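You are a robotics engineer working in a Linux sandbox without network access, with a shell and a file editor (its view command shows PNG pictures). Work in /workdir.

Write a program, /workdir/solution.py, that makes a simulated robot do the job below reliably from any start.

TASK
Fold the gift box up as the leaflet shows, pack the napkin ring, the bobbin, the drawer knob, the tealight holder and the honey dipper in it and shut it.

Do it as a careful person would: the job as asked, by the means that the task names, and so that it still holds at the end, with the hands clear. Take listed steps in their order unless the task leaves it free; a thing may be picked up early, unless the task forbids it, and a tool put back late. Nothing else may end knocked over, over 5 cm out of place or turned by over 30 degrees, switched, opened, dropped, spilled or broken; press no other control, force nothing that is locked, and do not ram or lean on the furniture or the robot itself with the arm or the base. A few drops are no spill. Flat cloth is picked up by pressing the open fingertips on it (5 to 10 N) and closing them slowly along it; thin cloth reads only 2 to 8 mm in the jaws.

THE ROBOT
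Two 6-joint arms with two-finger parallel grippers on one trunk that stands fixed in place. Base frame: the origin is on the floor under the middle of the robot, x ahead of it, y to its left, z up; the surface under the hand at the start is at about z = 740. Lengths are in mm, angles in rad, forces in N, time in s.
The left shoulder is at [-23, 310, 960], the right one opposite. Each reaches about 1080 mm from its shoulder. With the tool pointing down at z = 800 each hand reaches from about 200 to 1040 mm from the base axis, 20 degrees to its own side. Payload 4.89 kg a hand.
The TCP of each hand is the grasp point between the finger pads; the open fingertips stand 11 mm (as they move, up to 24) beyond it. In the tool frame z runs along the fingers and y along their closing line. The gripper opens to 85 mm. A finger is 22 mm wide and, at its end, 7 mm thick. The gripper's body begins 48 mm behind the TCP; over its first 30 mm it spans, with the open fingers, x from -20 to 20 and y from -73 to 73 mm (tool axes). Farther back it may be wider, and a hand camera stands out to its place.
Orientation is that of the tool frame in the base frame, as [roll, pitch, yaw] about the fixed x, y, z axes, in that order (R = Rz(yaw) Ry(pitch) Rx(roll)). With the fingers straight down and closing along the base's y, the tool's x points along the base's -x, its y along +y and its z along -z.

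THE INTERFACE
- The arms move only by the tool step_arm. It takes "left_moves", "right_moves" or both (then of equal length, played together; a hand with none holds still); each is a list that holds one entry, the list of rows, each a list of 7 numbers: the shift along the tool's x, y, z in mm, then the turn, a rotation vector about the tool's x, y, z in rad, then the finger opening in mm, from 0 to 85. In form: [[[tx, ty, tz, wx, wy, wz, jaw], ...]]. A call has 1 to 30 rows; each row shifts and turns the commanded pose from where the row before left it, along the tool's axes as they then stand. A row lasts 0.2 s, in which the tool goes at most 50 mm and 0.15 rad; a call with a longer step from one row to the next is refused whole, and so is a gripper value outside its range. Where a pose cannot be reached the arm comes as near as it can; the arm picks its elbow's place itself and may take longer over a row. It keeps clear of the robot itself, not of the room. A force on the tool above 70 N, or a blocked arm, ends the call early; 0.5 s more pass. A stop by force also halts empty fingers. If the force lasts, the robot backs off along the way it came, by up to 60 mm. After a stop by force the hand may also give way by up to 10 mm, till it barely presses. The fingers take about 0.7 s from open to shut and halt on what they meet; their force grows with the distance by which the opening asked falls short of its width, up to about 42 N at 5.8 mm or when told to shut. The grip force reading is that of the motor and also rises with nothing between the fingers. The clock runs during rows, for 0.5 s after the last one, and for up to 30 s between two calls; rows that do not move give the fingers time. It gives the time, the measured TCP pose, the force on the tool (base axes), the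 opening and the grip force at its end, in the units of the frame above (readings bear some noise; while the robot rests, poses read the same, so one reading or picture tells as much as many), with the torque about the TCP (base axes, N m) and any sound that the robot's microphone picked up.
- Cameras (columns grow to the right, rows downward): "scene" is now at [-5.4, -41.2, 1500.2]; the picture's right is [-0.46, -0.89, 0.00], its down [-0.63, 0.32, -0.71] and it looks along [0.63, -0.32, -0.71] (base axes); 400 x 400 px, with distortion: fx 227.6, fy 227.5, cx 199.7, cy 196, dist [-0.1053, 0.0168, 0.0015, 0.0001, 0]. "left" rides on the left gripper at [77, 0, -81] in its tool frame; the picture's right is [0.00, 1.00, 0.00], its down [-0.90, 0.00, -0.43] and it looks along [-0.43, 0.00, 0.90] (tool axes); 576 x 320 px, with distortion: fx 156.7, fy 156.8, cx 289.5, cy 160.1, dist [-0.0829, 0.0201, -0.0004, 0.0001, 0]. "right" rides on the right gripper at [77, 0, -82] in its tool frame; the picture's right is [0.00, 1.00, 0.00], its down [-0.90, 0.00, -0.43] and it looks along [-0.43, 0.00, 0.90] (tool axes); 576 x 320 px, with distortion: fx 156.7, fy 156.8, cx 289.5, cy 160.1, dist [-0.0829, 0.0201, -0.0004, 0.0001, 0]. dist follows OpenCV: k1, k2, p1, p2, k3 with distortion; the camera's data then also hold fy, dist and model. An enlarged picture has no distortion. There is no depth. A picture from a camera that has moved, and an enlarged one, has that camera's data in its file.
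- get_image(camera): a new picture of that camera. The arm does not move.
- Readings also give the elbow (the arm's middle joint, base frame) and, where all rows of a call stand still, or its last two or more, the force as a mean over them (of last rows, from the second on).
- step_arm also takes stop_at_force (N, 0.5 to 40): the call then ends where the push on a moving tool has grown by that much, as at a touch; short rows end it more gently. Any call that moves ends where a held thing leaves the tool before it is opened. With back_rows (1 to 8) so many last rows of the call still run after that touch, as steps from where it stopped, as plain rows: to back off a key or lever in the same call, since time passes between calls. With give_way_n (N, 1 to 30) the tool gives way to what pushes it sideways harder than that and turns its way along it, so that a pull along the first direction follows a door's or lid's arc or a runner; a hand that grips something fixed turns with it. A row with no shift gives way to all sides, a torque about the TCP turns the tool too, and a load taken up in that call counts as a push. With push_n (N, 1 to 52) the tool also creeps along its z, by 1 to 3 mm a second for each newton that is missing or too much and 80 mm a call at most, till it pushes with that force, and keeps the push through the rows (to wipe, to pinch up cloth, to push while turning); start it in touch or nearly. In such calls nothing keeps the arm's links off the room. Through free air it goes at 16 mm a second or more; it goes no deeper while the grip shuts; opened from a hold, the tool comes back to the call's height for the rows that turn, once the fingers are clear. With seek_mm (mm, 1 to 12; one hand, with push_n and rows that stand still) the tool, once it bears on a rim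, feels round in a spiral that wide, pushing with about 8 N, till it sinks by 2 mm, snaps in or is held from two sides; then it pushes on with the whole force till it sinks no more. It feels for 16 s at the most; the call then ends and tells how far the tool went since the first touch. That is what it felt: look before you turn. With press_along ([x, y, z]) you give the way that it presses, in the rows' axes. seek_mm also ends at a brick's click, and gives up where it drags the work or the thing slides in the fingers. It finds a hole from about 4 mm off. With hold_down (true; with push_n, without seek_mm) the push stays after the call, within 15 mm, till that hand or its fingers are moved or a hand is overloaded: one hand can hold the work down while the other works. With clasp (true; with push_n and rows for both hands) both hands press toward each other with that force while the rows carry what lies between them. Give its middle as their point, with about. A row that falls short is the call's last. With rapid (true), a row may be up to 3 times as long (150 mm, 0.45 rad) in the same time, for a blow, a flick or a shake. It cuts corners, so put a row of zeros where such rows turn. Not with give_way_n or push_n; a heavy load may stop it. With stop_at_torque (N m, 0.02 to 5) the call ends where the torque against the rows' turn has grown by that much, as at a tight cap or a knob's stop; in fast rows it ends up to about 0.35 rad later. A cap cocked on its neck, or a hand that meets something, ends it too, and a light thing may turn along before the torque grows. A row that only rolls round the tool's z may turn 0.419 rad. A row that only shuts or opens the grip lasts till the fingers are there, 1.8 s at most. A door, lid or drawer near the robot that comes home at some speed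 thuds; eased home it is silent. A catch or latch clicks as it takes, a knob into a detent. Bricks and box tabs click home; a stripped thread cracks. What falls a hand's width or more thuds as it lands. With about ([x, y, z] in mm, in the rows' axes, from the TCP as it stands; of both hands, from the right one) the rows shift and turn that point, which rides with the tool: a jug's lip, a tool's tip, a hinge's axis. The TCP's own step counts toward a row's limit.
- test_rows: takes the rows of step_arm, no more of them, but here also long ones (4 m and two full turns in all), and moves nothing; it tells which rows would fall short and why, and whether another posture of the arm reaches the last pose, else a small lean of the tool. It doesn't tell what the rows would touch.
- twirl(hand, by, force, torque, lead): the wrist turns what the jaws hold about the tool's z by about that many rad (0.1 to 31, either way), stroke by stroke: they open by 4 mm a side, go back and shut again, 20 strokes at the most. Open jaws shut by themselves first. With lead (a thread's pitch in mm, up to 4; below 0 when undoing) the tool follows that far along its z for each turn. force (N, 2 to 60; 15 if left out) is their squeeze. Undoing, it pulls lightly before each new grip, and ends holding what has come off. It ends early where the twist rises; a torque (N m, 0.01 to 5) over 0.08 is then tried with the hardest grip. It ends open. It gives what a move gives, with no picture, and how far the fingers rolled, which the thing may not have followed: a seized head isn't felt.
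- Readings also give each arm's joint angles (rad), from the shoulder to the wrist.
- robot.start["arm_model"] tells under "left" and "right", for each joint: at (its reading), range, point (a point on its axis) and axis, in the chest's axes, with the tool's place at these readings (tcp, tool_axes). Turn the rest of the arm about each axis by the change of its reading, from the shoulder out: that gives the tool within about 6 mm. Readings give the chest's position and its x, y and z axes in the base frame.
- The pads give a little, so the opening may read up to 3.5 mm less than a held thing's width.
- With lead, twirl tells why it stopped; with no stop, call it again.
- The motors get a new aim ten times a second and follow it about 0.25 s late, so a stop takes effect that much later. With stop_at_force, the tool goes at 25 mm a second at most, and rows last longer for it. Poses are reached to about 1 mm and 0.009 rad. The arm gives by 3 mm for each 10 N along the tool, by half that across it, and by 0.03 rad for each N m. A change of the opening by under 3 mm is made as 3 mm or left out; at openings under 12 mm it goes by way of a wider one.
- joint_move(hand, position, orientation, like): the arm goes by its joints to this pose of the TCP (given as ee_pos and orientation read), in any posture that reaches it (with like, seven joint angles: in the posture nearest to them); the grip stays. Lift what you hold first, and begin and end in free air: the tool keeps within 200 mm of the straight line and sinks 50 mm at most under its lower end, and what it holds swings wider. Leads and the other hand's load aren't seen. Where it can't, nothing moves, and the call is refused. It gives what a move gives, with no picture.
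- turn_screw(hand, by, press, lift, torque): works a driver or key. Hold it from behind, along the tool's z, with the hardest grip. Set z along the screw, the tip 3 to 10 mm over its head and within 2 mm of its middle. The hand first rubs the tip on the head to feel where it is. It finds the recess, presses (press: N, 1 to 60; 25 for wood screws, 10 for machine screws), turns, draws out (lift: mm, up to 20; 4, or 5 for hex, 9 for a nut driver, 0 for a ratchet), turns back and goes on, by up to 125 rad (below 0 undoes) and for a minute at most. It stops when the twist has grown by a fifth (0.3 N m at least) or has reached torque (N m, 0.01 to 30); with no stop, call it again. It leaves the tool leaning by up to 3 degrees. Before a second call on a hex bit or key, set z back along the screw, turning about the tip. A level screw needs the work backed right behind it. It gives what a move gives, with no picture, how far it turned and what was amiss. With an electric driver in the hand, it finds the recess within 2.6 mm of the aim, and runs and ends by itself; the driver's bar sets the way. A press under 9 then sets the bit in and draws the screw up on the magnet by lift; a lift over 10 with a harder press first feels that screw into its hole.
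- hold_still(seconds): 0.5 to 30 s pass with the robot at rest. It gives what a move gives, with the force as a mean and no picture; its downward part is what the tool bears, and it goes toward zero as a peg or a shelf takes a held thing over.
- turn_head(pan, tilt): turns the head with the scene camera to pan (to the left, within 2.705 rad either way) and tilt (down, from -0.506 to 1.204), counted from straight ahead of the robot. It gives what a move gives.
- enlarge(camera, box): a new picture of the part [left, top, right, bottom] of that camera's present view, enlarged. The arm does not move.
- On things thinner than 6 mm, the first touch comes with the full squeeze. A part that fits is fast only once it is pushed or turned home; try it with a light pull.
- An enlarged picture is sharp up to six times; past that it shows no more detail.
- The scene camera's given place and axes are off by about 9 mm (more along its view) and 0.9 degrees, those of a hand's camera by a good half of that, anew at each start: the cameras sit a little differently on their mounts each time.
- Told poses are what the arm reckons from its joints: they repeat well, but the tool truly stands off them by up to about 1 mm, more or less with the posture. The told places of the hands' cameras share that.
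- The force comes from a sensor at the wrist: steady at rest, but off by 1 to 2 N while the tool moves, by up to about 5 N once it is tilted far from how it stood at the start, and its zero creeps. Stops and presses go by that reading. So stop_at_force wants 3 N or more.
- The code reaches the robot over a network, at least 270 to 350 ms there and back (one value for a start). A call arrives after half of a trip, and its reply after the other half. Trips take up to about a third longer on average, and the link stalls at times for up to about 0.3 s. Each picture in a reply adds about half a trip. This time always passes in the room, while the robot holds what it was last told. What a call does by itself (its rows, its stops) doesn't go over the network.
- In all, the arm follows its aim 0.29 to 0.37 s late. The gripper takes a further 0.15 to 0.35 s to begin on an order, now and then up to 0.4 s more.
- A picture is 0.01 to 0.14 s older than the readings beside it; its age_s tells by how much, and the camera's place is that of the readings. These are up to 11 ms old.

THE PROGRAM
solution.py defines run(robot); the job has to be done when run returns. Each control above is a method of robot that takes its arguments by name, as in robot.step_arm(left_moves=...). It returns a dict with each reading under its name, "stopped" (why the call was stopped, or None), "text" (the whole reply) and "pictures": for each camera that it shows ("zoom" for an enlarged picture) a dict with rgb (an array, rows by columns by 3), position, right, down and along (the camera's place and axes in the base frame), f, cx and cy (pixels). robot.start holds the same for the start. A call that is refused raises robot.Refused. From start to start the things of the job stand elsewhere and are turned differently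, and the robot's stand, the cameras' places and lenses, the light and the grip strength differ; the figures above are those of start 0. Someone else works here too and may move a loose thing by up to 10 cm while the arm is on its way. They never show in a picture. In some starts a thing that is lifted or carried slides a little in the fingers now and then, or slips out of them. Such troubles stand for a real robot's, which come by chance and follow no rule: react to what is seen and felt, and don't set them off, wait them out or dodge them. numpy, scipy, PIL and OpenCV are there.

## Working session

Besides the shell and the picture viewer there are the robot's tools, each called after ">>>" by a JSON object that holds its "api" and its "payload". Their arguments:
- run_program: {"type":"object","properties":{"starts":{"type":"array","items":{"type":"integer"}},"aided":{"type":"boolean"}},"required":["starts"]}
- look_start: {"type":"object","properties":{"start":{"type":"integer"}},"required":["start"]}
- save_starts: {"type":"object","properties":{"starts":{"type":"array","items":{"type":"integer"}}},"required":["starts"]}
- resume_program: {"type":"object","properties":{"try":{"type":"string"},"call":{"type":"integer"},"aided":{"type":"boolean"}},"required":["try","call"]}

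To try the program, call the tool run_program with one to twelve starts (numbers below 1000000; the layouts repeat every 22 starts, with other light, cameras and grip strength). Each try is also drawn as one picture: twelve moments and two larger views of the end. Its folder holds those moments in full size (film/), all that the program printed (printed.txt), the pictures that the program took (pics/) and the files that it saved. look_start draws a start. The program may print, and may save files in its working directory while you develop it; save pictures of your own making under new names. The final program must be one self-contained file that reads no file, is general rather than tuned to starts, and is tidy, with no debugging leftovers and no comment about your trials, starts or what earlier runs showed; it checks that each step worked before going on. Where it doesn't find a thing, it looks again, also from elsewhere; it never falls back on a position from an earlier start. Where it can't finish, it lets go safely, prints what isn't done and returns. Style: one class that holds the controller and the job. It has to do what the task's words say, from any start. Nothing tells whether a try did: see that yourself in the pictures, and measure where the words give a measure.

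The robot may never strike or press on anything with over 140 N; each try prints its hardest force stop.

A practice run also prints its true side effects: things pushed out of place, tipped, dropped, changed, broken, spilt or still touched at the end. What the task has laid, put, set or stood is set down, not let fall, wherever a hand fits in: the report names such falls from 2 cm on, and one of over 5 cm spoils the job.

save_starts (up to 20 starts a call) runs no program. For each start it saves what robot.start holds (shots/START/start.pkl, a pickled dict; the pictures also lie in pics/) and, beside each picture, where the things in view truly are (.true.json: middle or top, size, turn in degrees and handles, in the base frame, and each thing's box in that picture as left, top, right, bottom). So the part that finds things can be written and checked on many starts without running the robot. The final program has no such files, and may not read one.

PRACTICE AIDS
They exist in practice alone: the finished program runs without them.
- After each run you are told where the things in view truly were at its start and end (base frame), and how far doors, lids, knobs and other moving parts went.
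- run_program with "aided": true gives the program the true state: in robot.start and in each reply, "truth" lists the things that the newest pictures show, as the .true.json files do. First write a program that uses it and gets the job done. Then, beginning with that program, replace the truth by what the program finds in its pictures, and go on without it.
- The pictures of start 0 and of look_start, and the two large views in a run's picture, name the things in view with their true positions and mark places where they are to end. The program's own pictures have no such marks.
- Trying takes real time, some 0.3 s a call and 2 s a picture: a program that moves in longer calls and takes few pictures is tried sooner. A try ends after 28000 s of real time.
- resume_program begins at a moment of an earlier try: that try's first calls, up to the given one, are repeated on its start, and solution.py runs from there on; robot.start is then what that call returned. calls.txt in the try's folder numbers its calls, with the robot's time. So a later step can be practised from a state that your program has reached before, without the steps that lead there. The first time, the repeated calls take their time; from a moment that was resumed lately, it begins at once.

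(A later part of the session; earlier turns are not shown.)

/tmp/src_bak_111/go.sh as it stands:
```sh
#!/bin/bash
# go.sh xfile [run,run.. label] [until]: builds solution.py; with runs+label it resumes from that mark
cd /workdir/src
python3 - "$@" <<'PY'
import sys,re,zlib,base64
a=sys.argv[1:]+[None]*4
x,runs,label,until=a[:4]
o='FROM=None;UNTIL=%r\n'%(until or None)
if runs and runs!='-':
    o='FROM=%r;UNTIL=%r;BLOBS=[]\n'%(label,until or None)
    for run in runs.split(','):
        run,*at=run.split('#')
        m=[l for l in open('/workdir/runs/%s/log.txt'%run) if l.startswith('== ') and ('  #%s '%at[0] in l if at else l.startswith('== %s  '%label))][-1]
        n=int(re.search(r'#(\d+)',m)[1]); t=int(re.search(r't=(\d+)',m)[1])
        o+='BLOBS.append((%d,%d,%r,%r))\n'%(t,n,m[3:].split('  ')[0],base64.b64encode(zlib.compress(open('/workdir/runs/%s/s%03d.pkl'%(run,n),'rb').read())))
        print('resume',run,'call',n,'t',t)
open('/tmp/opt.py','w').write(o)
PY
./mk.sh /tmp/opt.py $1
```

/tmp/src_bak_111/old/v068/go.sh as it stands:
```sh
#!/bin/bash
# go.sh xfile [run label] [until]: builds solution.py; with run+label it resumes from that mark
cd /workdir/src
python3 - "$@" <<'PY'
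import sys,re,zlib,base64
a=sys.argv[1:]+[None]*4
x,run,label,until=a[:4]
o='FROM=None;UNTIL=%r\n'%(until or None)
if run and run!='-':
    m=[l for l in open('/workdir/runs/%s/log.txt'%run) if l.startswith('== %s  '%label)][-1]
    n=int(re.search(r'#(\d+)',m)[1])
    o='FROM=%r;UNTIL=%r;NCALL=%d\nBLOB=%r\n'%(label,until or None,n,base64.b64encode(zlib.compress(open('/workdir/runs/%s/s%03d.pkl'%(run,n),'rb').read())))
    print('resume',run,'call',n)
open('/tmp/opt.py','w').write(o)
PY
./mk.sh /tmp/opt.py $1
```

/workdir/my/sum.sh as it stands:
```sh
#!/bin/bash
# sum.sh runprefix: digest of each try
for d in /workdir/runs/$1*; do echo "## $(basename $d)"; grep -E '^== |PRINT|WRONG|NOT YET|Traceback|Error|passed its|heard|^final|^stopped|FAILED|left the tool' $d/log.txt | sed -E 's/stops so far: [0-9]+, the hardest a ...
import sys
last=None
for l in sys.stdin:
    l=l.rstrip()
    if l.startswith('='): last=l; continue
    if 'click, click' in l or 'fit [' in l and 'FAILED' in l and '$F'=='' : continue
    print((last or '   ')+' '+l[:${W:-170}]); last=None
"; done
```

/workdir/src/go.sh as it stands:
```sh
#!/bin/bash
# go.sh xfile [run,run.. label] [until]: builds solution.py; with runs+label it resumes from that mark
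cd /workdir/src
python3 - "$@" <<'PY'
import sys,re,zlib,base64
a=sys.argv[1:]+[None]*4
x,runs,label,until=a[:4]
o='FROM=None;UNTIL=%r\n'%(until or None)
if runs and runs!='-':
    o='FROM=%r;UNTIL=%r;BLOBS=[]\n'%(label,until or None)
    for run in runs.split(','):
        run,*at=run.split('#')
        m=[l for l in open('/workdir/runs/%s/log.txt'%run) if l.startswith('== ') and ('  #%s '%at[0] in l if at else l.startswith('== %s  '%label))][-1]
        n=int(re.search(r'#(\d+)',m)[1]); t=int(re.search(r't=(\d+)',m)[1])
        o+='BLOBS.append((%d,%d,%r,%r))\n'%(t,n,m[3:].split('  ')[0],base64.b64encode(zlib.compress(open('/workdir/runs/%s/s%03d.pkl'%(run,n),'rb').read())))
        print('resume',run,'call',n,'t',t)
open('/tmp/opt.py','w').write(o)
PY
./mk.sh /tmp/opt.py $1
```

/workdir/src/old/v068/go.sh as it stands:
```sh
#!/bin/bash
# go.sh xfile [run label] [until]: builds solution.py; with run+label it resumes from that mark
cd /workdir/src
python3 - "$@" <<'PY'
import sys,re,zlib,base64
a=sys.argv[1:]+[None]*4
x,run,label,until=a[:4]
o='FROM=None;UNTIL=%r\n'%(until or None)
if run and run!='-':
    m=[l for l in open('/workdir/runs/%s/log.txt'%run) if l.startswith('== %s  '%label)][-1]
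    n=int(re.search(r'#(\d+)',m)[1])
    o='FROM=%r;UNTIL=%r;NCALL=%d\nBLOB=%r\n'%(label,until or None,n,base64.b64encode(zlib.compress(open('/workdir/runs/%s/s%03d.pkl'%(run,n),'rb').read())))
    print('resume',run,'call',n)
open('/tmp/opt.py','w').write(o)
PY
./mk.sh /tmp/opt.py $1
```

>>> {"api": "run_program", "payload": {"starts": [136,800000,800001,800002,800003,800004,800005,800006], "aided": true}}

```text
start 136: the program ran to its end; ended at 897 s after 344 calls; force stops 0; side effects: none; picture: runs/118_start136/film.png
truly, at the start (base frame, mm): gift box middle [618.0, -179.0, 741.0], turned 22.0 degrees; napkin ring middle [669.0, -522.0, 751.0], turned -101.0 degrees; gift box inside top [617.0, -178.0, 743.0], turned 22.0 degrees; bobbin middle [820.0, -598.0, 752.0], turned 119.0 degrees; drawer knob middle [853.0, -504.0, 752.0], turned -8.0 degrees; tealight holder middle [693.0, -419.0, 751.0], turned -27.0 degrees; honey dipper middle [586.0, -500.0, 751.0], turned 117.0 degrees; gift box back wall middle [571.0, -63.0, 741.0], turned to -0.0 degrees (shut 90.0, open 0.0); gift box lid middle [526.0, 49.0, 741.0], turned to 0.0 degrees (shut 90.0, open 0.0); gift box left front ear middle [553.0, -343.0, 741.0], turned to -0.0 degrees (shut 90.0, open 0.0); gift box left back ear middle [459.0, -108.0, 741.0], turned to 0.0 degrees (shut 90.0, open 0.0); gift box right back ear middle [683.0, -18.0, 741.0], turned to 0.0 degrees (shut 90.0, open 0.0); gift box left lid wing middle [421.0, 11.0, 741.0], turned to 0.0 degrees (shut 90.0, open 0.0); gift box right lid wing middle [627.0, 94.0, 741.0], turned to 0.0 degrees (shut 90.0, open 0.0); gift box left side middle [506.0, -224.0, 741.0], turned to 0.0 degrees (shut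 90.0, open 0.0); gift box right side middle [730.0, -134.0, 741.0], turned to 0.0 degrees (shut 90.0, open 0.0)
truly, at the end (base frame, mm): gift box middle [573.0, -155.0, 741.0], turned 1.0 degrees; napkin ring middle [608.0, -140.0, 754.0], turned -24.0 degrees; gift box inside top [573.0, -153.0, 743.0], turned 1.0 degrees; bobbin middle [543.0, -201.0, 755.0], turned 79.0 degrees; drawer knob middle [609.0, -197.0, 755.0], turned 69.0 degrees; tealight holder middle [524.0, -150.0, 754.0], turned 19.0 degrees; honey dipper middle [572.0, -87.0, 754.0], turned -179.0 degrees; vane middle [545.0, 483.0, 768.0], turned -90.0 degrees; vane middle [601.0, 483.0, 768.0], turned -90.0 degrees; vane hub middle [570.0, 655.0, 749.0], turned -90.0 degrees; vane middle [657.0, 483.0, 768.0], turned -90.0 degrees
truly, parts that move: gift box back wall turns from 90 (shut) to 0 (open) degrees: -0 at the start, -0 to 90.5 on the way, 87.5 at the end; gift box lid turns from 90 (shut) to 0 (open) degrees: 0 at the start, -2.4 to 93.2 on the way, 93.2 at the end; gift box left front ear turns from 90 (shut) to 0 (open) degrees: -0 at the start, -76 to 142.9 on the way, 89.6 at the end; gift box left back ear turns from 90 (shut) to 0 (open) degrees: 0 at the start, -76 to 156.5 on the way, 89.4 at the end; gift box right back ear turns from 90 (shut) to 0 (open) degrees: 0 at the start, -78.2 to 160.8 on the way, 89.4 at the end; gift box left lid wing turns from 90 (shut) to 0 (open) degrees: 0 at the start, 0 to 172 on the way, 98.1 at the end; gift box right lid wing turns from 90 (shut) to 0 (open) degrees: 0 at the start, 0 to 172 on the way, 97.1 at the end; gift box left side turns from 90 (shut) to 0 (open) degrees: 0 at the start, 0 to 160 on the way, 89.7 at the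 end
The box is folded, packed and shut.

start 800000: the program ran to its end; ended at 892 s after 357 calls; force stops 0; side effects: none; picture: runs/118_start800000/film.png
truly, at the start (base frame, mm): gift box middle [633.0, 432.0, 741.0], turned 60.0 degrees; napkin ring middle [1027.0, 235.0, 751.0], turned -63.0 degrees; gift box inside top [632.0, 433.0, 743.0], turned 60.0 degrees; bobbin middle [885.0, 328.0, 752.0], turned -61.0 degrees; drawer knob middle [873.0, 232.0, 752.0], turned -9.0 degrees; tealight holder middle [970.0, 123.0, 751.0], turned -143.0 degrees; honey dipper middle [828.0, 108.0, 751.0], turned -54.0 degrees; gift box left back ear middle [465.0, 390.0, 741.0], turned to 0.0 degrees (shut 90.0, open 0.0); gift box left lid wing middle [362.0, 461.0, 741.0], turned to 0.0 degrees (shut 90.0, open 0.0); gift box back wall middle [524.0, 495.0, 741.0], turned to -0.0 degrees (shut 90.0, open 0.0); gift box lid middle [420.0, 555.0, 741.0], turned to 0.0 degrees (shut 90.0, open 0.0); gift box left side middle [573.0, 328.0, 741.0], turned to 0.0 degrees (shut 90.0, open 0.0); gift box right back ear middle [585.0, 599.0, 741.0], turned to 0.0 degrees (shut 90.0, open 0.0); gift box right lid wing middle [472.0, 653.0, 741.0], turned to 0.0 degrees (shut 90.0, open 0.0); gift box lid flap middle [319.0, 613.0, 741.0], turned to 0.0 degrees (shut 90.0, open 0.0); gift box right side middle [693.0, 537.0, 741.0], turned to 0.0 degrees (shut 90.0, open 0.0)
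truly, at the end (base frame, mm): gift box middle [602.0, 266.0, 741.0], turned 43.0 degrees; napkin ring middle [626.0, 304.0, 754.0], turned -35.0 degrees; gift box inside top [601.0, 267.0, 743.0], turned 43.0 degrees; bobbin middle [613.0, 211.0, 755.0], turned -122.0 degrees; drawer knob middle [658.0, 260.0, 755.0], turned 53.0 degrees; tealight holder middle [564.0, 238.0, 754.0], turned 126.0 degrees; gift box right back ear middle [585.0, 386.0, 766.0], turned to 89.4 degrees (shut 90.0, open 0.0); gift box back wall middle [531.0, 341.0, 766.0], turned to 87.5 degrees (shut 90.0, open 0.0)
truly, parts that move: gift box left back ear turns from 90 (shut) to 0 (open) degrees: 0 at the start, -75.8 to 158.6 on the way, 89.4 at the end; gift box left lid wing turns from 90 (shut) to 0 (open) degrees: 0 at the start, 0 to 171.4 on the way, 95.6 at the end; gift box back wall turns from 90 (shut) to 0 (open) degrees: -0 at the start, -0 to 90.5 on the way, 87.5 at the end; gift box lid turns from 90 (shut) to 0 (open) degrees: 0 at the start, -0.8 to 93.2 on the way, 93.2 at the end; gift box left side turns from 90 (shut) to 0 (open) degrees: 0 at the start, 0 to 160 on the way, 89.9 at the end; gift box right back ear turns from 90 (shut) to 0 (open) degrees: 0 at the start, -78.9 to 160.3 on the way, 89.4 at the end; gift box right lid wing turns from 90 (shut) to 0 (open) degrees: 0 at the start, 0 to 172 on the way, 96.6 at the end; gift box lid flap turns from 90 (shut) to 0 (open) degrees: 0 at the start, 0 to 131.8 on the way, 86.5 at the end
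washed out: right
The box is folded, packed and shut.

start 800001: the program ran to its end; ended at 802 s after 324 calls; force stops 0; side effects: none; picture: runs/118_start800001/film.png
truly, at the start (base frame, mm): gift box middle [572.0, -210.0, 741.0], turned 2.0 degrees; napkin ring middle [588.0, -507.0, 751.0], turned -19.0 degrees; gift box inside top [572.0, -208.0, 743.0], turned 2.0 degrees; bobbin middle [582.0, -606.0, 752.0], turned -6.0 degrees; drawer knob middle [480.0, -468.0, 752.0], turned -158.0 degrees; tealight holder middle [787.0, -406.0, 751.0], turned -83.0 degrees; honey dipper middle [879.0, -550.0, 751.0], turned -16.0 degrees; gift box lid middle [563.0, 36.0, 741.0], turned to 0.0 degrees (shut 90.0, open 0.0); gift box back wall middle [567.0, -84.0, 741.0], turned to -0.0 degrees (shut 90.0, open 0.0); gift box left lid wing middle [452.0, 35.0, 741.0], turned to 0.0 degrees (shut 90.0, open 0.0); gift box right lid wing middle [673.0, 44.0, 741.0], turned to 0.0 degrees (shut 90.0, open 0.0); gift box left back ear middle [447.0, -90.0, 741.0], turned to 0.0 degrees (shut 90.0, open 0.0); gift box right back ear middle [688.0, -80.0, 741.0], turned to 0.0 degrees (shut 90.0, open 0.0); gift box lid flap middle [558.0, 152.0, 741.0], turned to 0.0 degrees (shut 90.0, open 0.0); gift box inner wall middle [579.0, -390.0, 741.0], turned to 0.0 degrees (shut 90.0, open 0.0); gift box left side middle [452.0, -215.0, 741.0], turned to 0.0 degrees (shut 90.0, open 0.0)
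truly, at the end (base frame, mm): gift box middle [505.0, -147.0, 741.0], turned -3.0 degrees; napkin ring middle [546.0, -136.0, 754.0], turned -37.0 degrees; gift box inside top [505.0, -145.0, 743.0], turned -3.0 degrees; bobbin middle [475.0, -194.0, 755.0], turned 111.0 degrees; drawer knob middle [535.0, -192.0, 755.0], turned -87.0 degrees; tealight holder middle [458.0, -139.0, 754.0], turned -41.0 degrees; honey dipper middle [505.0, -81.0, 754.0], turned -3.0 degrees; vane middle [495.0, 483.0, 768.0], turned -90.0 degrees; vane middle [551.0, 483.0, 768.0], turned -90.0 degrees; vane hub middle [520.0, 655.0, 749.0], turned -90.0 degrees; vane middle [607.0, 483.0, 768.0], turned -90.0 degrees; candle middle [653.0, 625.0, 776.0], turned -90.0 degrees
truly, parts that move: gift box lid turns from 90 (shut) to 0 (open) degrees: 0 at the start, -2.2 to 92.9 on the way, 92.9 at the end; gift box back wall turns from 90 (shut) to 0 (open) degrees: -0 at the start, -0 to 90.5 on the way, 87.4 at the end; gift box left lid wing turns from 90 (shut) to 0 (open) degrees: 0 at the start, 0 to 172 on the way, 97.6 at the end; gift box right lid wing turns from 90 (shut) to 0 (open) degrees: 0 at the start, 0 to 172 on the way, 96.7 at the end; gift box left back ear turns from 90 (shut) to 0 (open) degrees: 0 at the start, -74.4 to 159.9 on the way, 89.4 at the end; gift box right back ear turns from 90 (shut) to 0 (open) degrees: 0 at the start, -77.7 to 159.8 on the way, 89.4 at the end; gift box lid flap turns from 90 (shut) to 0 (open) degrees: 0 at the start, 0 to 130.3 on the way, 86.8 at the end; gift box inner wall turns from 90 (shut) to 0 (open) degrees: 0 at the start, 0 to 119.4 on the way, 86.7 at the end
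washed out: scene
The box is folded, packed and shut.

start 800002: the program ran to its end; ended at 892 s after 336 calls; force stops 0; side effects: none; picture: runs/118_start800002/film.png
truly, at the start (base frame, mm): gift box middle [746.0, 207.0, 741.0], turned 53.0 degrees; napkin ring middle [1022.0, 186.0, 751.0], turned 85.0 degrees; gift box inside top [744.0, 208.0, 743.0], turned 53.0 degrees; bobbin middle [881.0, 124.0, 755.0], turned 32.0 degrees; drawer knob middle [991.0, 92.0, 752.0], turned -140.0 degrees; tealight holder middle [1112.0, 269.0, 751.0], turned -147.0 degrees; honey dipper middle [843.0, 25.0, 752.0], turned -35.0 degrees; gift box right lid wing middle [612.0, 445.0, 741.0], turned to 0.0 degrees (shut 90.0, open 0.0); gift box right back ear middle [717.0, 378.0, 741.0], turned to 0.0 degrees (shut 90.0, open 0.0); gift box lid middle [548.0, 354.0, 741.0], turned to 0.0 degrees (shut 90.0, open 0.0); gift box back wall middle [645.0, 282.0, 741.0], turned to -0.0 degrees (shut 90.0, open 0.0); gift box lid flap middle [455.0, 423.0, 741.0], turned to 0.0 degrees (shut 90.0, open 0.0); gift box right side middle [818.0, 304.0, 741.0], turned to 0.0 degrees (shut 90.0, open 0.0); box leaflet middle [919.0, 573.0, 873.0], turned -45.0 degrees; gift box left lid wing middle [479.0, 267.0, 741.0], turned to 0.0 degrees (shut 90.0, open 0.0); gift box left back ear middle [573.0, 185.0, 741.0], turned to 0.0 degrees (shut 90.0, open 0.0)
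truly, at the end (base frame, mm): gift box middle [623.0, 253.0, 741.0], turned 44.0 degrees; gift box inside top [622.0, 254.0, 743.0], turned 44.0 degrees; bobbin middle [635.0, 198.0, 755.0], turned -28.0 degrees; drawer knob middle [676.0, 249.0, 755.0], turned -140.0 degrees; tealight holder middle [608.0, 247.0, 754.0], turned -76.0 degrees; honey dipper middle [578.0, 300.0, 754.0], turned -135.0 degrees
truly, parts that move: gift box right lid wing turns from 90 (shut) to 0 (open) degrees: 0 at the start, 0 to 172 on the way, 97.1 at the end; gift box right back ear turns from 90 (shut) to 0 (open) degrees: 0 at the start, -78.9 to 157.1 on the way, 89.5 at the end; gift box lid turns from 90 (shut) to 0 (open) degrees: 0 at the start, -1.6 to 92.6 on the way, 92.6 at the end; gift box back wall turns from 90 (shut) to 0 (open) degrees: -0 at the start, -0 to 90.5 on the way, 89.4 at the end; gift box lid flap turns from 90 (shut) to 0 (open) degrees: 0 at the start, 0 to 131.3 on the way, 87.5 at the end; gift box right side turns from 90 (shut) to 0 (open) degrees: 0 at the start, 0 to 160.9 on the way, 89 at the end; gift box left lid wing turns from 90 (shut) to 0 (open) degrees: 0 at the start, 0 to 172 on the way, 98.4 at the end; gift box left back ear turns from 90 (shut) to 0 (open) degrees: 0 at the start, -74.5 to 160.2 on the way, 89.5 at the end
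washed out: right
The box is folded, packed and shut.

start 800003: the program ran to its end; ended at 864 s after 319 calls; force stops 0; side effects: none; picture: runs/118_start800003/film.png
truly, at the start (base frame, mm): gift box middle [662.0, 376.0, 742.0], turned 51.0 degrees; napkin ring middle [960.0, 247.0, 751.0], turned 22.0 degrees; gift box inside top [661.0, 377.0, 743.0], turned 51.0 degrees; bobbin middle [921.0, 340.0, 752.0], turned 7.0 degrees; drawer knob middle [1027.0, 325.0, 752.0], turned -66.0 degrees; tealight holder middle [728.0, 102.0, 751.0], turned 20.0 degrees; honey dipper middle [893.0, 103.0, 751.0], turned -42.0 degrees; gift box lid middle [469.0, 530.0, 741.0], turned to 0.1 degrees (shut 90.0, open 0.0); gift box back wall middle [564.0, 455.0, 742.0], turned to -0.1 degrees (shut 90.0, open 0.0); gift box left lid wing middle [398.0, 445.0, 741.0], turned to 0.0 degrees (shut 90.0, open 0.0); gift box left back ear middle [489.0, 360.0, 742.0], turned to -0.0 degrees (shut 90.0, open 0.0); gift box right lid wing middle [536.0, 618.0, 741.0], turned to 0.0 degrees (shut 90.0, open 0.0); gift box right back ear middle [639.0, 548.0, 742.0], turned to -0.0 degrees (shut 90.0, open 0.0); gift box lid flap middle [379.0, 602.0, 741.0], turned to -0.0 degrees (shut 90.0, open 0.0); gift box left front ear middle [686.0, 202.0, 742.0], turned to -0.0 degrees (shut 90.0, open 0.0); gift box left side middle [587.0, 282.0, 742.0], turned to -0.0 degrees (shut 90.0, open 0.0)
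truly, at the end (base frame, mm): gift box middle [604.0, 278.0, 741.0], turned 45.0 degrees; napkin ring middle [625.0, 317.0, 754.0], turned 33.0 degrees; gift box inside top [603.0, 279.0, 743.0], turned 45.0 degrees; bobbin middle [615.0, 224.0, 755.0], turned -38.0 degrees; drawer knob middle [656.0, 276.0, 755.0], turned -81.0 degrees; tealight holder middle [565.0, 258.0, 754.0], turned 79.0 degrees; gift box right back ear middle [584.0, 397.0, 766.0], turned to 89.6 degrees (shut 90.0, open 0.0); gift box back wall middle [532.0, 350.0, 766.0], turned to 89.8 degrees (shut 90.0, open 0.0)
truly, parts that move: gift box lid turns from 90 (shut) to 0 (open) degrees: 0.1 at the start, -0.8 to 92.2 on the way, 92.2 at the end; gift box back wall turns from 90 (shut) to 0 (open) degrees: -0.1 at the start, -0.1 to 90.5 on the way, 89.8 at the end; gift box left lid wing turns from 90 (shut) to 0 (open) degrees: 0 at the start, 0 to 172 on the way, 98.1 at the end; gift box left back ear turns from 90 (shut) to 0 (open) degrees: -0 at the start, -75.3 to 158.4 on the way, 89.6 at the end; gift box right lid wing turns from 90 (shut) to 0 (open) degrees: 0 at the start, 0 to 172 on the way, 97.2 at the end; gift box right back ear turns from 90 (shut) to 0 (open) degrees: -0 at the start, -78.8 to 157.7 on the way, 89.6 at the end; gift box lid flap turns from 90 (shut) to 0 (open) degrees: -0 at the start, -0 to 130.5 on the way, 88 at the end; gift box left front ear turns from 90 (shut) to 0 (open) degrees: -0 at the start, -75.3 to 141.9 on the way, 89.6 at the end
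washed out: right
The box is folded, packed and shut.

start 800004: the program ran to its end; ended at 902 s after 346 calls; force stops 0; side effects: none; picture: runs/118_start800004/film.png
truly, at the start (base frame, mm): gift box middle [618.0, 467.0, 742.0], turned 20.0 degrees; napkin ring middle [702.0, 125.0, 751.0], turned 5.0 degrees; gift box inside top [618.0, 469.0, 743.0], turned 20.0 degrees; bobbin middle [884.0, 40.0, 752.0], turned -78.0 degrees; drawer knob middle [1004.0, 130.0, 752.0], turned -110.0 degrees; tealight holder middle [934.0, 199.0, 751.0], turned 149.0 degrees; honey dipper middle [867.0, 348.0, 751.0], turned 51.0 degrees; gift box left side middle [505.0, 426.0, 742.0], turned to -0.0 degrees (shut 90.0, open 0.0); gift box left back ear middle [463.0, 544.0, 742.0], turned to -0.0 degrees (shut 90.0, open 0.0); gift box back wall middle [576.0, 585.0, 742.0], turned to -0.1 degrees (shut 90.0, open 0.0); gift box left front ear middle [548.0, 306.0, 742.0], turned to -0.0 degrees (shut 90.0, open 0.0); gift box left lid wing middle [430.0, 664.0, 741.0], turned to 0.0 degrees (shut 90.0, open 0.0); gift box front wall middle [661.0, 349.0, 742.0], turned to -0.0 degrees (shut 90.0, open 0.0); gift box lid middle [535.0, 699.0, 741.0], turned to 0.1 degrees (shut 90.0, open 0.0); gift box right side middle [732.0, 508.0, 742.0], turned to -0.0 degrees (shut 90.0, open 0.0); gift box right back ear middle [689.0, 626.0, 742.0], turned to -0.0 degrees (shut 90.0, open 0.0)
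truly, at the end (base frame, mm): gift box middle [588.0, 275.0, 741.0], turned 43.0 degrees; napkin ring middle [609.0, 314.0, 754.0], turned 63.0 degrees; gift box inside top [586.0, 276.0, 743.0], turned 43.0 degrees; bobbin middle [598.0, 219.0, 755.0], turned -110.0 degrees; tealight holder middle [549.0, 257.0, 754.0], turned -153.0 degrees; honey dipper middle [539.0, 320.0, 754.0], turned 43.0 degrees; gift box right back ear middle [570.0, 394.0, 766.0], turned to 89.4 degrees (shut 90.0, open 0.0); gift box back wall middle [517.0, 349.0, 766.0], turned to 87.8 degrees (shut 90.0, open 0.0)
truly, parts that move: gift box left side turns from 90 (shut) to 0 (open) degrees: -0 at the start, -0 to 159.6 on the way, 90.2 at the end; gift box left back ear turns from 90 (shut) to 0 (open) degrees: -0 at the start, -74.5 to 161.4 on the way, 89.5 at the end; gift box back wall turns from 90 (shut) to 0 (open) degrees: -0.1 at the start, -0.1 to 90.5 on the way, 87.8 at the end; gift box left front ear turns from 90 (shut) to 0 (open) degrees: -0 at the start, -74.6 to 145.2 on the way, 89.6 at the end; gift box left lid wing turns from 90 (shut) to 0 (open) degrees: 0 at the start, 0 to 172 on the way, 97 at the end; gift box front wall turns from 90 (shut) to 0 (open) degrees: -0 at the start, -0 to 93 on the way, 89.4 at the end; gift box lid turns from 90 (shut) to 0 (open) degrees: 0.1 at the start, -1.5 to 94.1 on the way, 94.1 at the end; gift box right side turns from 90 (shut) to 0 (open) degrees: -0 at the start, -0 to 161.1 on the way, 89.4 at the end
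washed out: right
The box is folded, packed and shut.

start 800005: the program ran to its end; ended at 860 s after 331 calls; force stops 0; side effects: none; picture: runs/118_start800005/film.png
truly, at the start (base frame, mm): gift box middle [698.0, -213.0, 741.0], turned -2.0 degrees; napkin ring middle [708.0, -513.0, 751.0], turned 176.0 degrees; gift box inside top [698.0, -211.0, 743.0], turned -2.0 degrees; bobbin middle [540.0, -464.0, 752.0], turned -68.0 degrees; drawer knob middle [755.0, -591.0, 752.0], turned 63.0 degrees; tealight holder middle [794.0, -505.0, 751.0], turned 171.0 degrees; honey dipper middle [880.0, -387.0, 751.0], turned 97.0 degrees; gift box left back ear middle [582.0, -84.0, 741.0], turned to 0.0 degrees (shut 90.0, open 0.0); gift box left lid wing middle [596.0, 40.0, 741.0], turned to 0.0 degrees (shut 90.0, open 0.0); gift box back wall middle [703.0, -87.0, 741.0], turned to -0.0 degrees (shut 90.0, open 0.0); gift box lid middle [707.0, 33.0, 741.0], turned to 0.0 degrees (shut 90.0, open 0.0); gift box left side middle [578.0, -209.0, 741.0], turned to 0.0 degrees (shut 90.0, open 0.0); gift box lid flap middle [711.0, 149.0, 741.0], turned to 0.0 degrees (shut 90.0, open 0.0); gift box right lid wing middle [818.0, 32.0, 741.0], turned to 0.0 degrees (shut 90.0, open 0.0); gift box right back ear middle [823.0, -92.0, 741.0], turned to 0.0 degrees (shut 90.0, open 0.0); gift box left front ear middle [573.0, -336.0, 741.0], turned to -0.0 degrees (shut 90.0, open 0.0)
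truly, at the end (base frame, mm): gift box middle [570.0, -147.0, 741.0], turned 1.0 degrees; napkin ring middle [612.0, -133.0, 754.0], turned 161.0 degrees; gift box inside top [570.0, -145.0, 743.0], turned 1.0 degrees; bobbin middle [540.0, -192.0, 755.0], turned 53.0 degrees; drawer knob middle [606.0, -189.0, 755.0], turned 137.0 degrees; tealight holder middle [521.0, -140.0, 754.0], turned -143.0 degrees; honey dipper middle [571.0, -78.0, 754.0], turned -179.0 degrees; vane middle [545.0, 483.0, 768.0], turned -90.0 degrees; vane middle [601.0, 483.0, 768.0], turned -90.0 degrees; vane hub middle [570.0, 655.0, 749.0], turned -90.0 degrees; vane middle [657.0, 483.0, 768.0], turned -90.0 degrees
truly, parts that move: gift box left back ear turns from 90 (shut) to 0 (open) degrees: 0 at the start, -74.4 to 159.5 on the way, 89.5 at the end; gift box left lid wing turns from 90 (shut) to 0 (open) degrees: 0 at the start, 0 to 172 on the way, 95.4 at the end; gift box back wall turns from 90 (shut) to 0 (open) degrees: -0 at the start, -0 to 90.5 on the way, 88.9 at the end; gift box lid turns from 90 (shut) to 0 (open) degrees: 0 at the start, -1.8 to 91.9 on the way, 91.9 at the end; gift box left side turns from 90 (shut) to 0 (open) degrees: 0 at the start, 0 to 159.5 on the way, 89.3 at the end; gift box lid flap turns from 90 (shut) to 0 (open) degrees: 0 at the start, 0 to 130.2 on the way, 88.1 at the end; gift box right lid wing turns from 90 (shut) to 0 (open) degrees: 0 at the start, 0 to 172 on the way, 96.8 at the end; gift box right back ear turns from 90 (shut) to 0 (open) degrees: 0 at the start, -77.8 to 158.8 on the way, 89.5 at the end
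washed out: right
The box is folded, packed and shut.

start 800006: the program ran to its end; ended at 852 s after 330 calls; force stops 0; side effects: none; picture: runs/118_start800006/film.png
truly, at the start (base frame, mm): gift box middle [651.0, 327.0, 741.0], turned 57.0 degrees; napkin ring middle [866.0, 177.0, 751.0], turned -148.0 degrees; gift box inside top [650.0, 328.0, 743.0], turned 57.0 degrees; bobbin middle [923.0, 125.0, 752.0], turned 67.0 degrees; drawer knob middle [1064.0, 164.0, 752.0], turned -166.0 degrees; tealight holder middle [972.0, 196.0, 751.0], turned -174.0 degrees; honey dipper middle [1055.0, 273.0, 751.0], turned -29.0 degrees; gift box back wall middle [546.0, 396.0, 741.0], turned to -0.0 degrees (shut 90.0, open 0.0); gift box lid middle [445.0, 462.0, 741.0], turned to 0.0 degrees (shut 90.0, open 0.0); gift box left back ear middle [480.0, 295.0, 741.0], turned to 0.0 degrees (shut 90.0, open 0.0); gift box left lid wing middle [382.0, 371.0, 741.0], turned to 0.0 degrees (shut 90.0, open 0.0); gift box right back ear middle [613.0, 497.0, 741.0], turned to 0.0 degrees (shut 90.0, open 0.0); gift box right lid wing middle [503.0, 557.0, 741.0], turned to 0.0 degrees (shut 90.0, open 0.0); gift box left side middle [585.0, 226.0, 741.0], turned to 0.0 degrees (shut 90.0, open 0.0); gift box right side middle [717.0, 428.0, 741.0], turned to 0.0 degrees (shut 90.0, open 0.0); gift box lid flap middle [348.0, 526.0, 741.0], turned to 0.0 degrees (shut 90.0, open 0.0)
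truly, at the end (base frame, mm): gift box middle [611.0, 263.0, 741.0], turned 44.0 degrees; napkin ring middle [637.0, 297.0, 754.0], turned -89.0 degrees; gift box inside top [610.0, 264.0, 743.0], turned 44.0 degrees; drawer knob middle [663.0, 262.0, 755.0], turned -32.0 degrees; tealight holder middle [572.0, 243.0, 754.0], turned 110.0 degrees; gift box right back ear middle [594.0, 383.0, 766.0], turned to 89.4 degrees (shut 90.0, open 0.0); gift box back wall middle [541.0, 337.0, 766.0], turned to 88.0 degrees (shut 90.0, open 0.0)
truly, parts that move: gift box back wall turns from 90 (shut) to 0 (open) degrees: -0 at the start, -0 to 90.5 on the way, 88 at the end; gift box lid turns from 90 (shut) to 0 (open) degrees: 0 at the start, -0.8 to 92.6 on the way, 92.6 at the end; gift box left back ear turns from 90 (shut) to 0 (open) degrees: 0 at the start, -76.1 to 157.6 on the way, 89.5 at the end; gift box left lid wing turns from 90 (shut) to 0 (open) degrees: 0 at the start, 0 to 172 on the way, 97.6 at the end; gift box right back ear turns from 90 (shut) to 0 (open) degrees: 0 at the start, -78.9 to 159.8 on the way, 89.4 at the end; gift box right lid wing turns from 90 (shut) to 0 (open) degrees: 0 at the start, 0 to 172 on the way, 96.8 at the end; gift box left side turns from 90 (shut) to 0 (open) degrees: 0 at the start, 0 to 160 on the way, 89.7 at the end; gift box right side turns from 90 (shut) to 0 (open) degrees: 0 at the start, 0 to 161.1 on the way, 89.3 at the end
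washed out: scene
The box is folded, packed and shut.
```

```bash
cd /workdir; my/sum.sh 118 | cut -c1-170; cd src; sed -i "s/bad=('left','right','left','right','scene')\[.*/bad='left'/" x30.py; ./go.sh x30.py
```

```text
## 118_start136
=shut#307 PRINT The box is folded, packed and shut.
=end#343 final #344 896.6 d[-2.4 -0.1] -0.3 BW=88 lid=93 LFE=90 LBE=89 RBE=89 LW=98 RW=97 LS=90 RS=90 FW=89 WT=94 IW=85 RFE=90 flap=86
## 118_start800000
    PRINT washed out: right
=shut#333 PRINT The box is folded, packed and shut.
=end#356 final #357 891.5 d[-1.3 1.3] -0.3 LBE=89 LW=96 BW=88 lid=93 LS=90 RBE=89 RW=97 flap=86 RS=89 FW=89 WT=86 IW=93 LFE=90 RFE=90
## 118_start800001
    PRINT washed out: scene
=shut#300 PRINT The box is folded, packed and shut.
=end#323 final #324 801.0 d[-1.6 1.3] -0.2 lid=93 BW=87 LW=98 RW=97 LBE=89 RBE=89 flap=87 IW=87 LS=89 RS=89 FW=89 LFE=90 WT=92 RFE=90
## 118_start800002
    PRINT washed out: right
=shut#312 PRINT The box is folded, packed and shut.
=end#335 final #336 891.0 d[-0.4 -0.6] -0.2 RW=97 RBE=90 lid=93 BW=89 flap=88 RS=89 LW=98 LBE=90 LS=90 FW=89 RFE=90 WT=88 IW=92 LFE=90
## 118_start800003
    PRINT washed out: right
=shut#295 PRINT The box is folded, packed and shut.
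=end#318 final #319 862.7 d[0.6 0.4] 0.4 lid=92 BW=90 LW=98 LBE=90 RW=97 RBE=90 flap=88 LFE=90 LS=89 RS=89 FW=89 WT=88 IW=91 RFE=90
## 118_start800004
    PRINT washed out: right
=shut#322 PRINT The box is folded, packed and shut.
=end#345 final #346 901.8 d[0.1 0.4] -0.5 LS=90 LBE=90 BW=88 LFE=90 LW=97 FW=89 lid=94 RS=89 RBE=89 RW=96 WT=92 IW=87 RFE=90 flap=86
## 118_start800005
    PRINT washed out: right
=shut#307 PRINT The box is folded, packed and shut.
=end#330 final #331 859.1 d[ 0.9 -0.3] 0.3 LBE=90 LW=95 BW=89 lid=92 LS=89 flap=88 RW=97 RBE=90 LFE=90 RS=89 FW=89 WT=91 IW=88 RFE=90
## 118_start800006
    PRINT washed out: scene
=shut#306 PRINT The box is folded, packed and shut.
=end#329 final #330 851.4 d[-1. 0.5] 0.4 BW=88 lid=93 LBE=90 LW=98 RBE=89 RW=97 LS=90 RS=89 flap=87 FW=89 RFE=90 WT=91 IW=88 LFE=90
```

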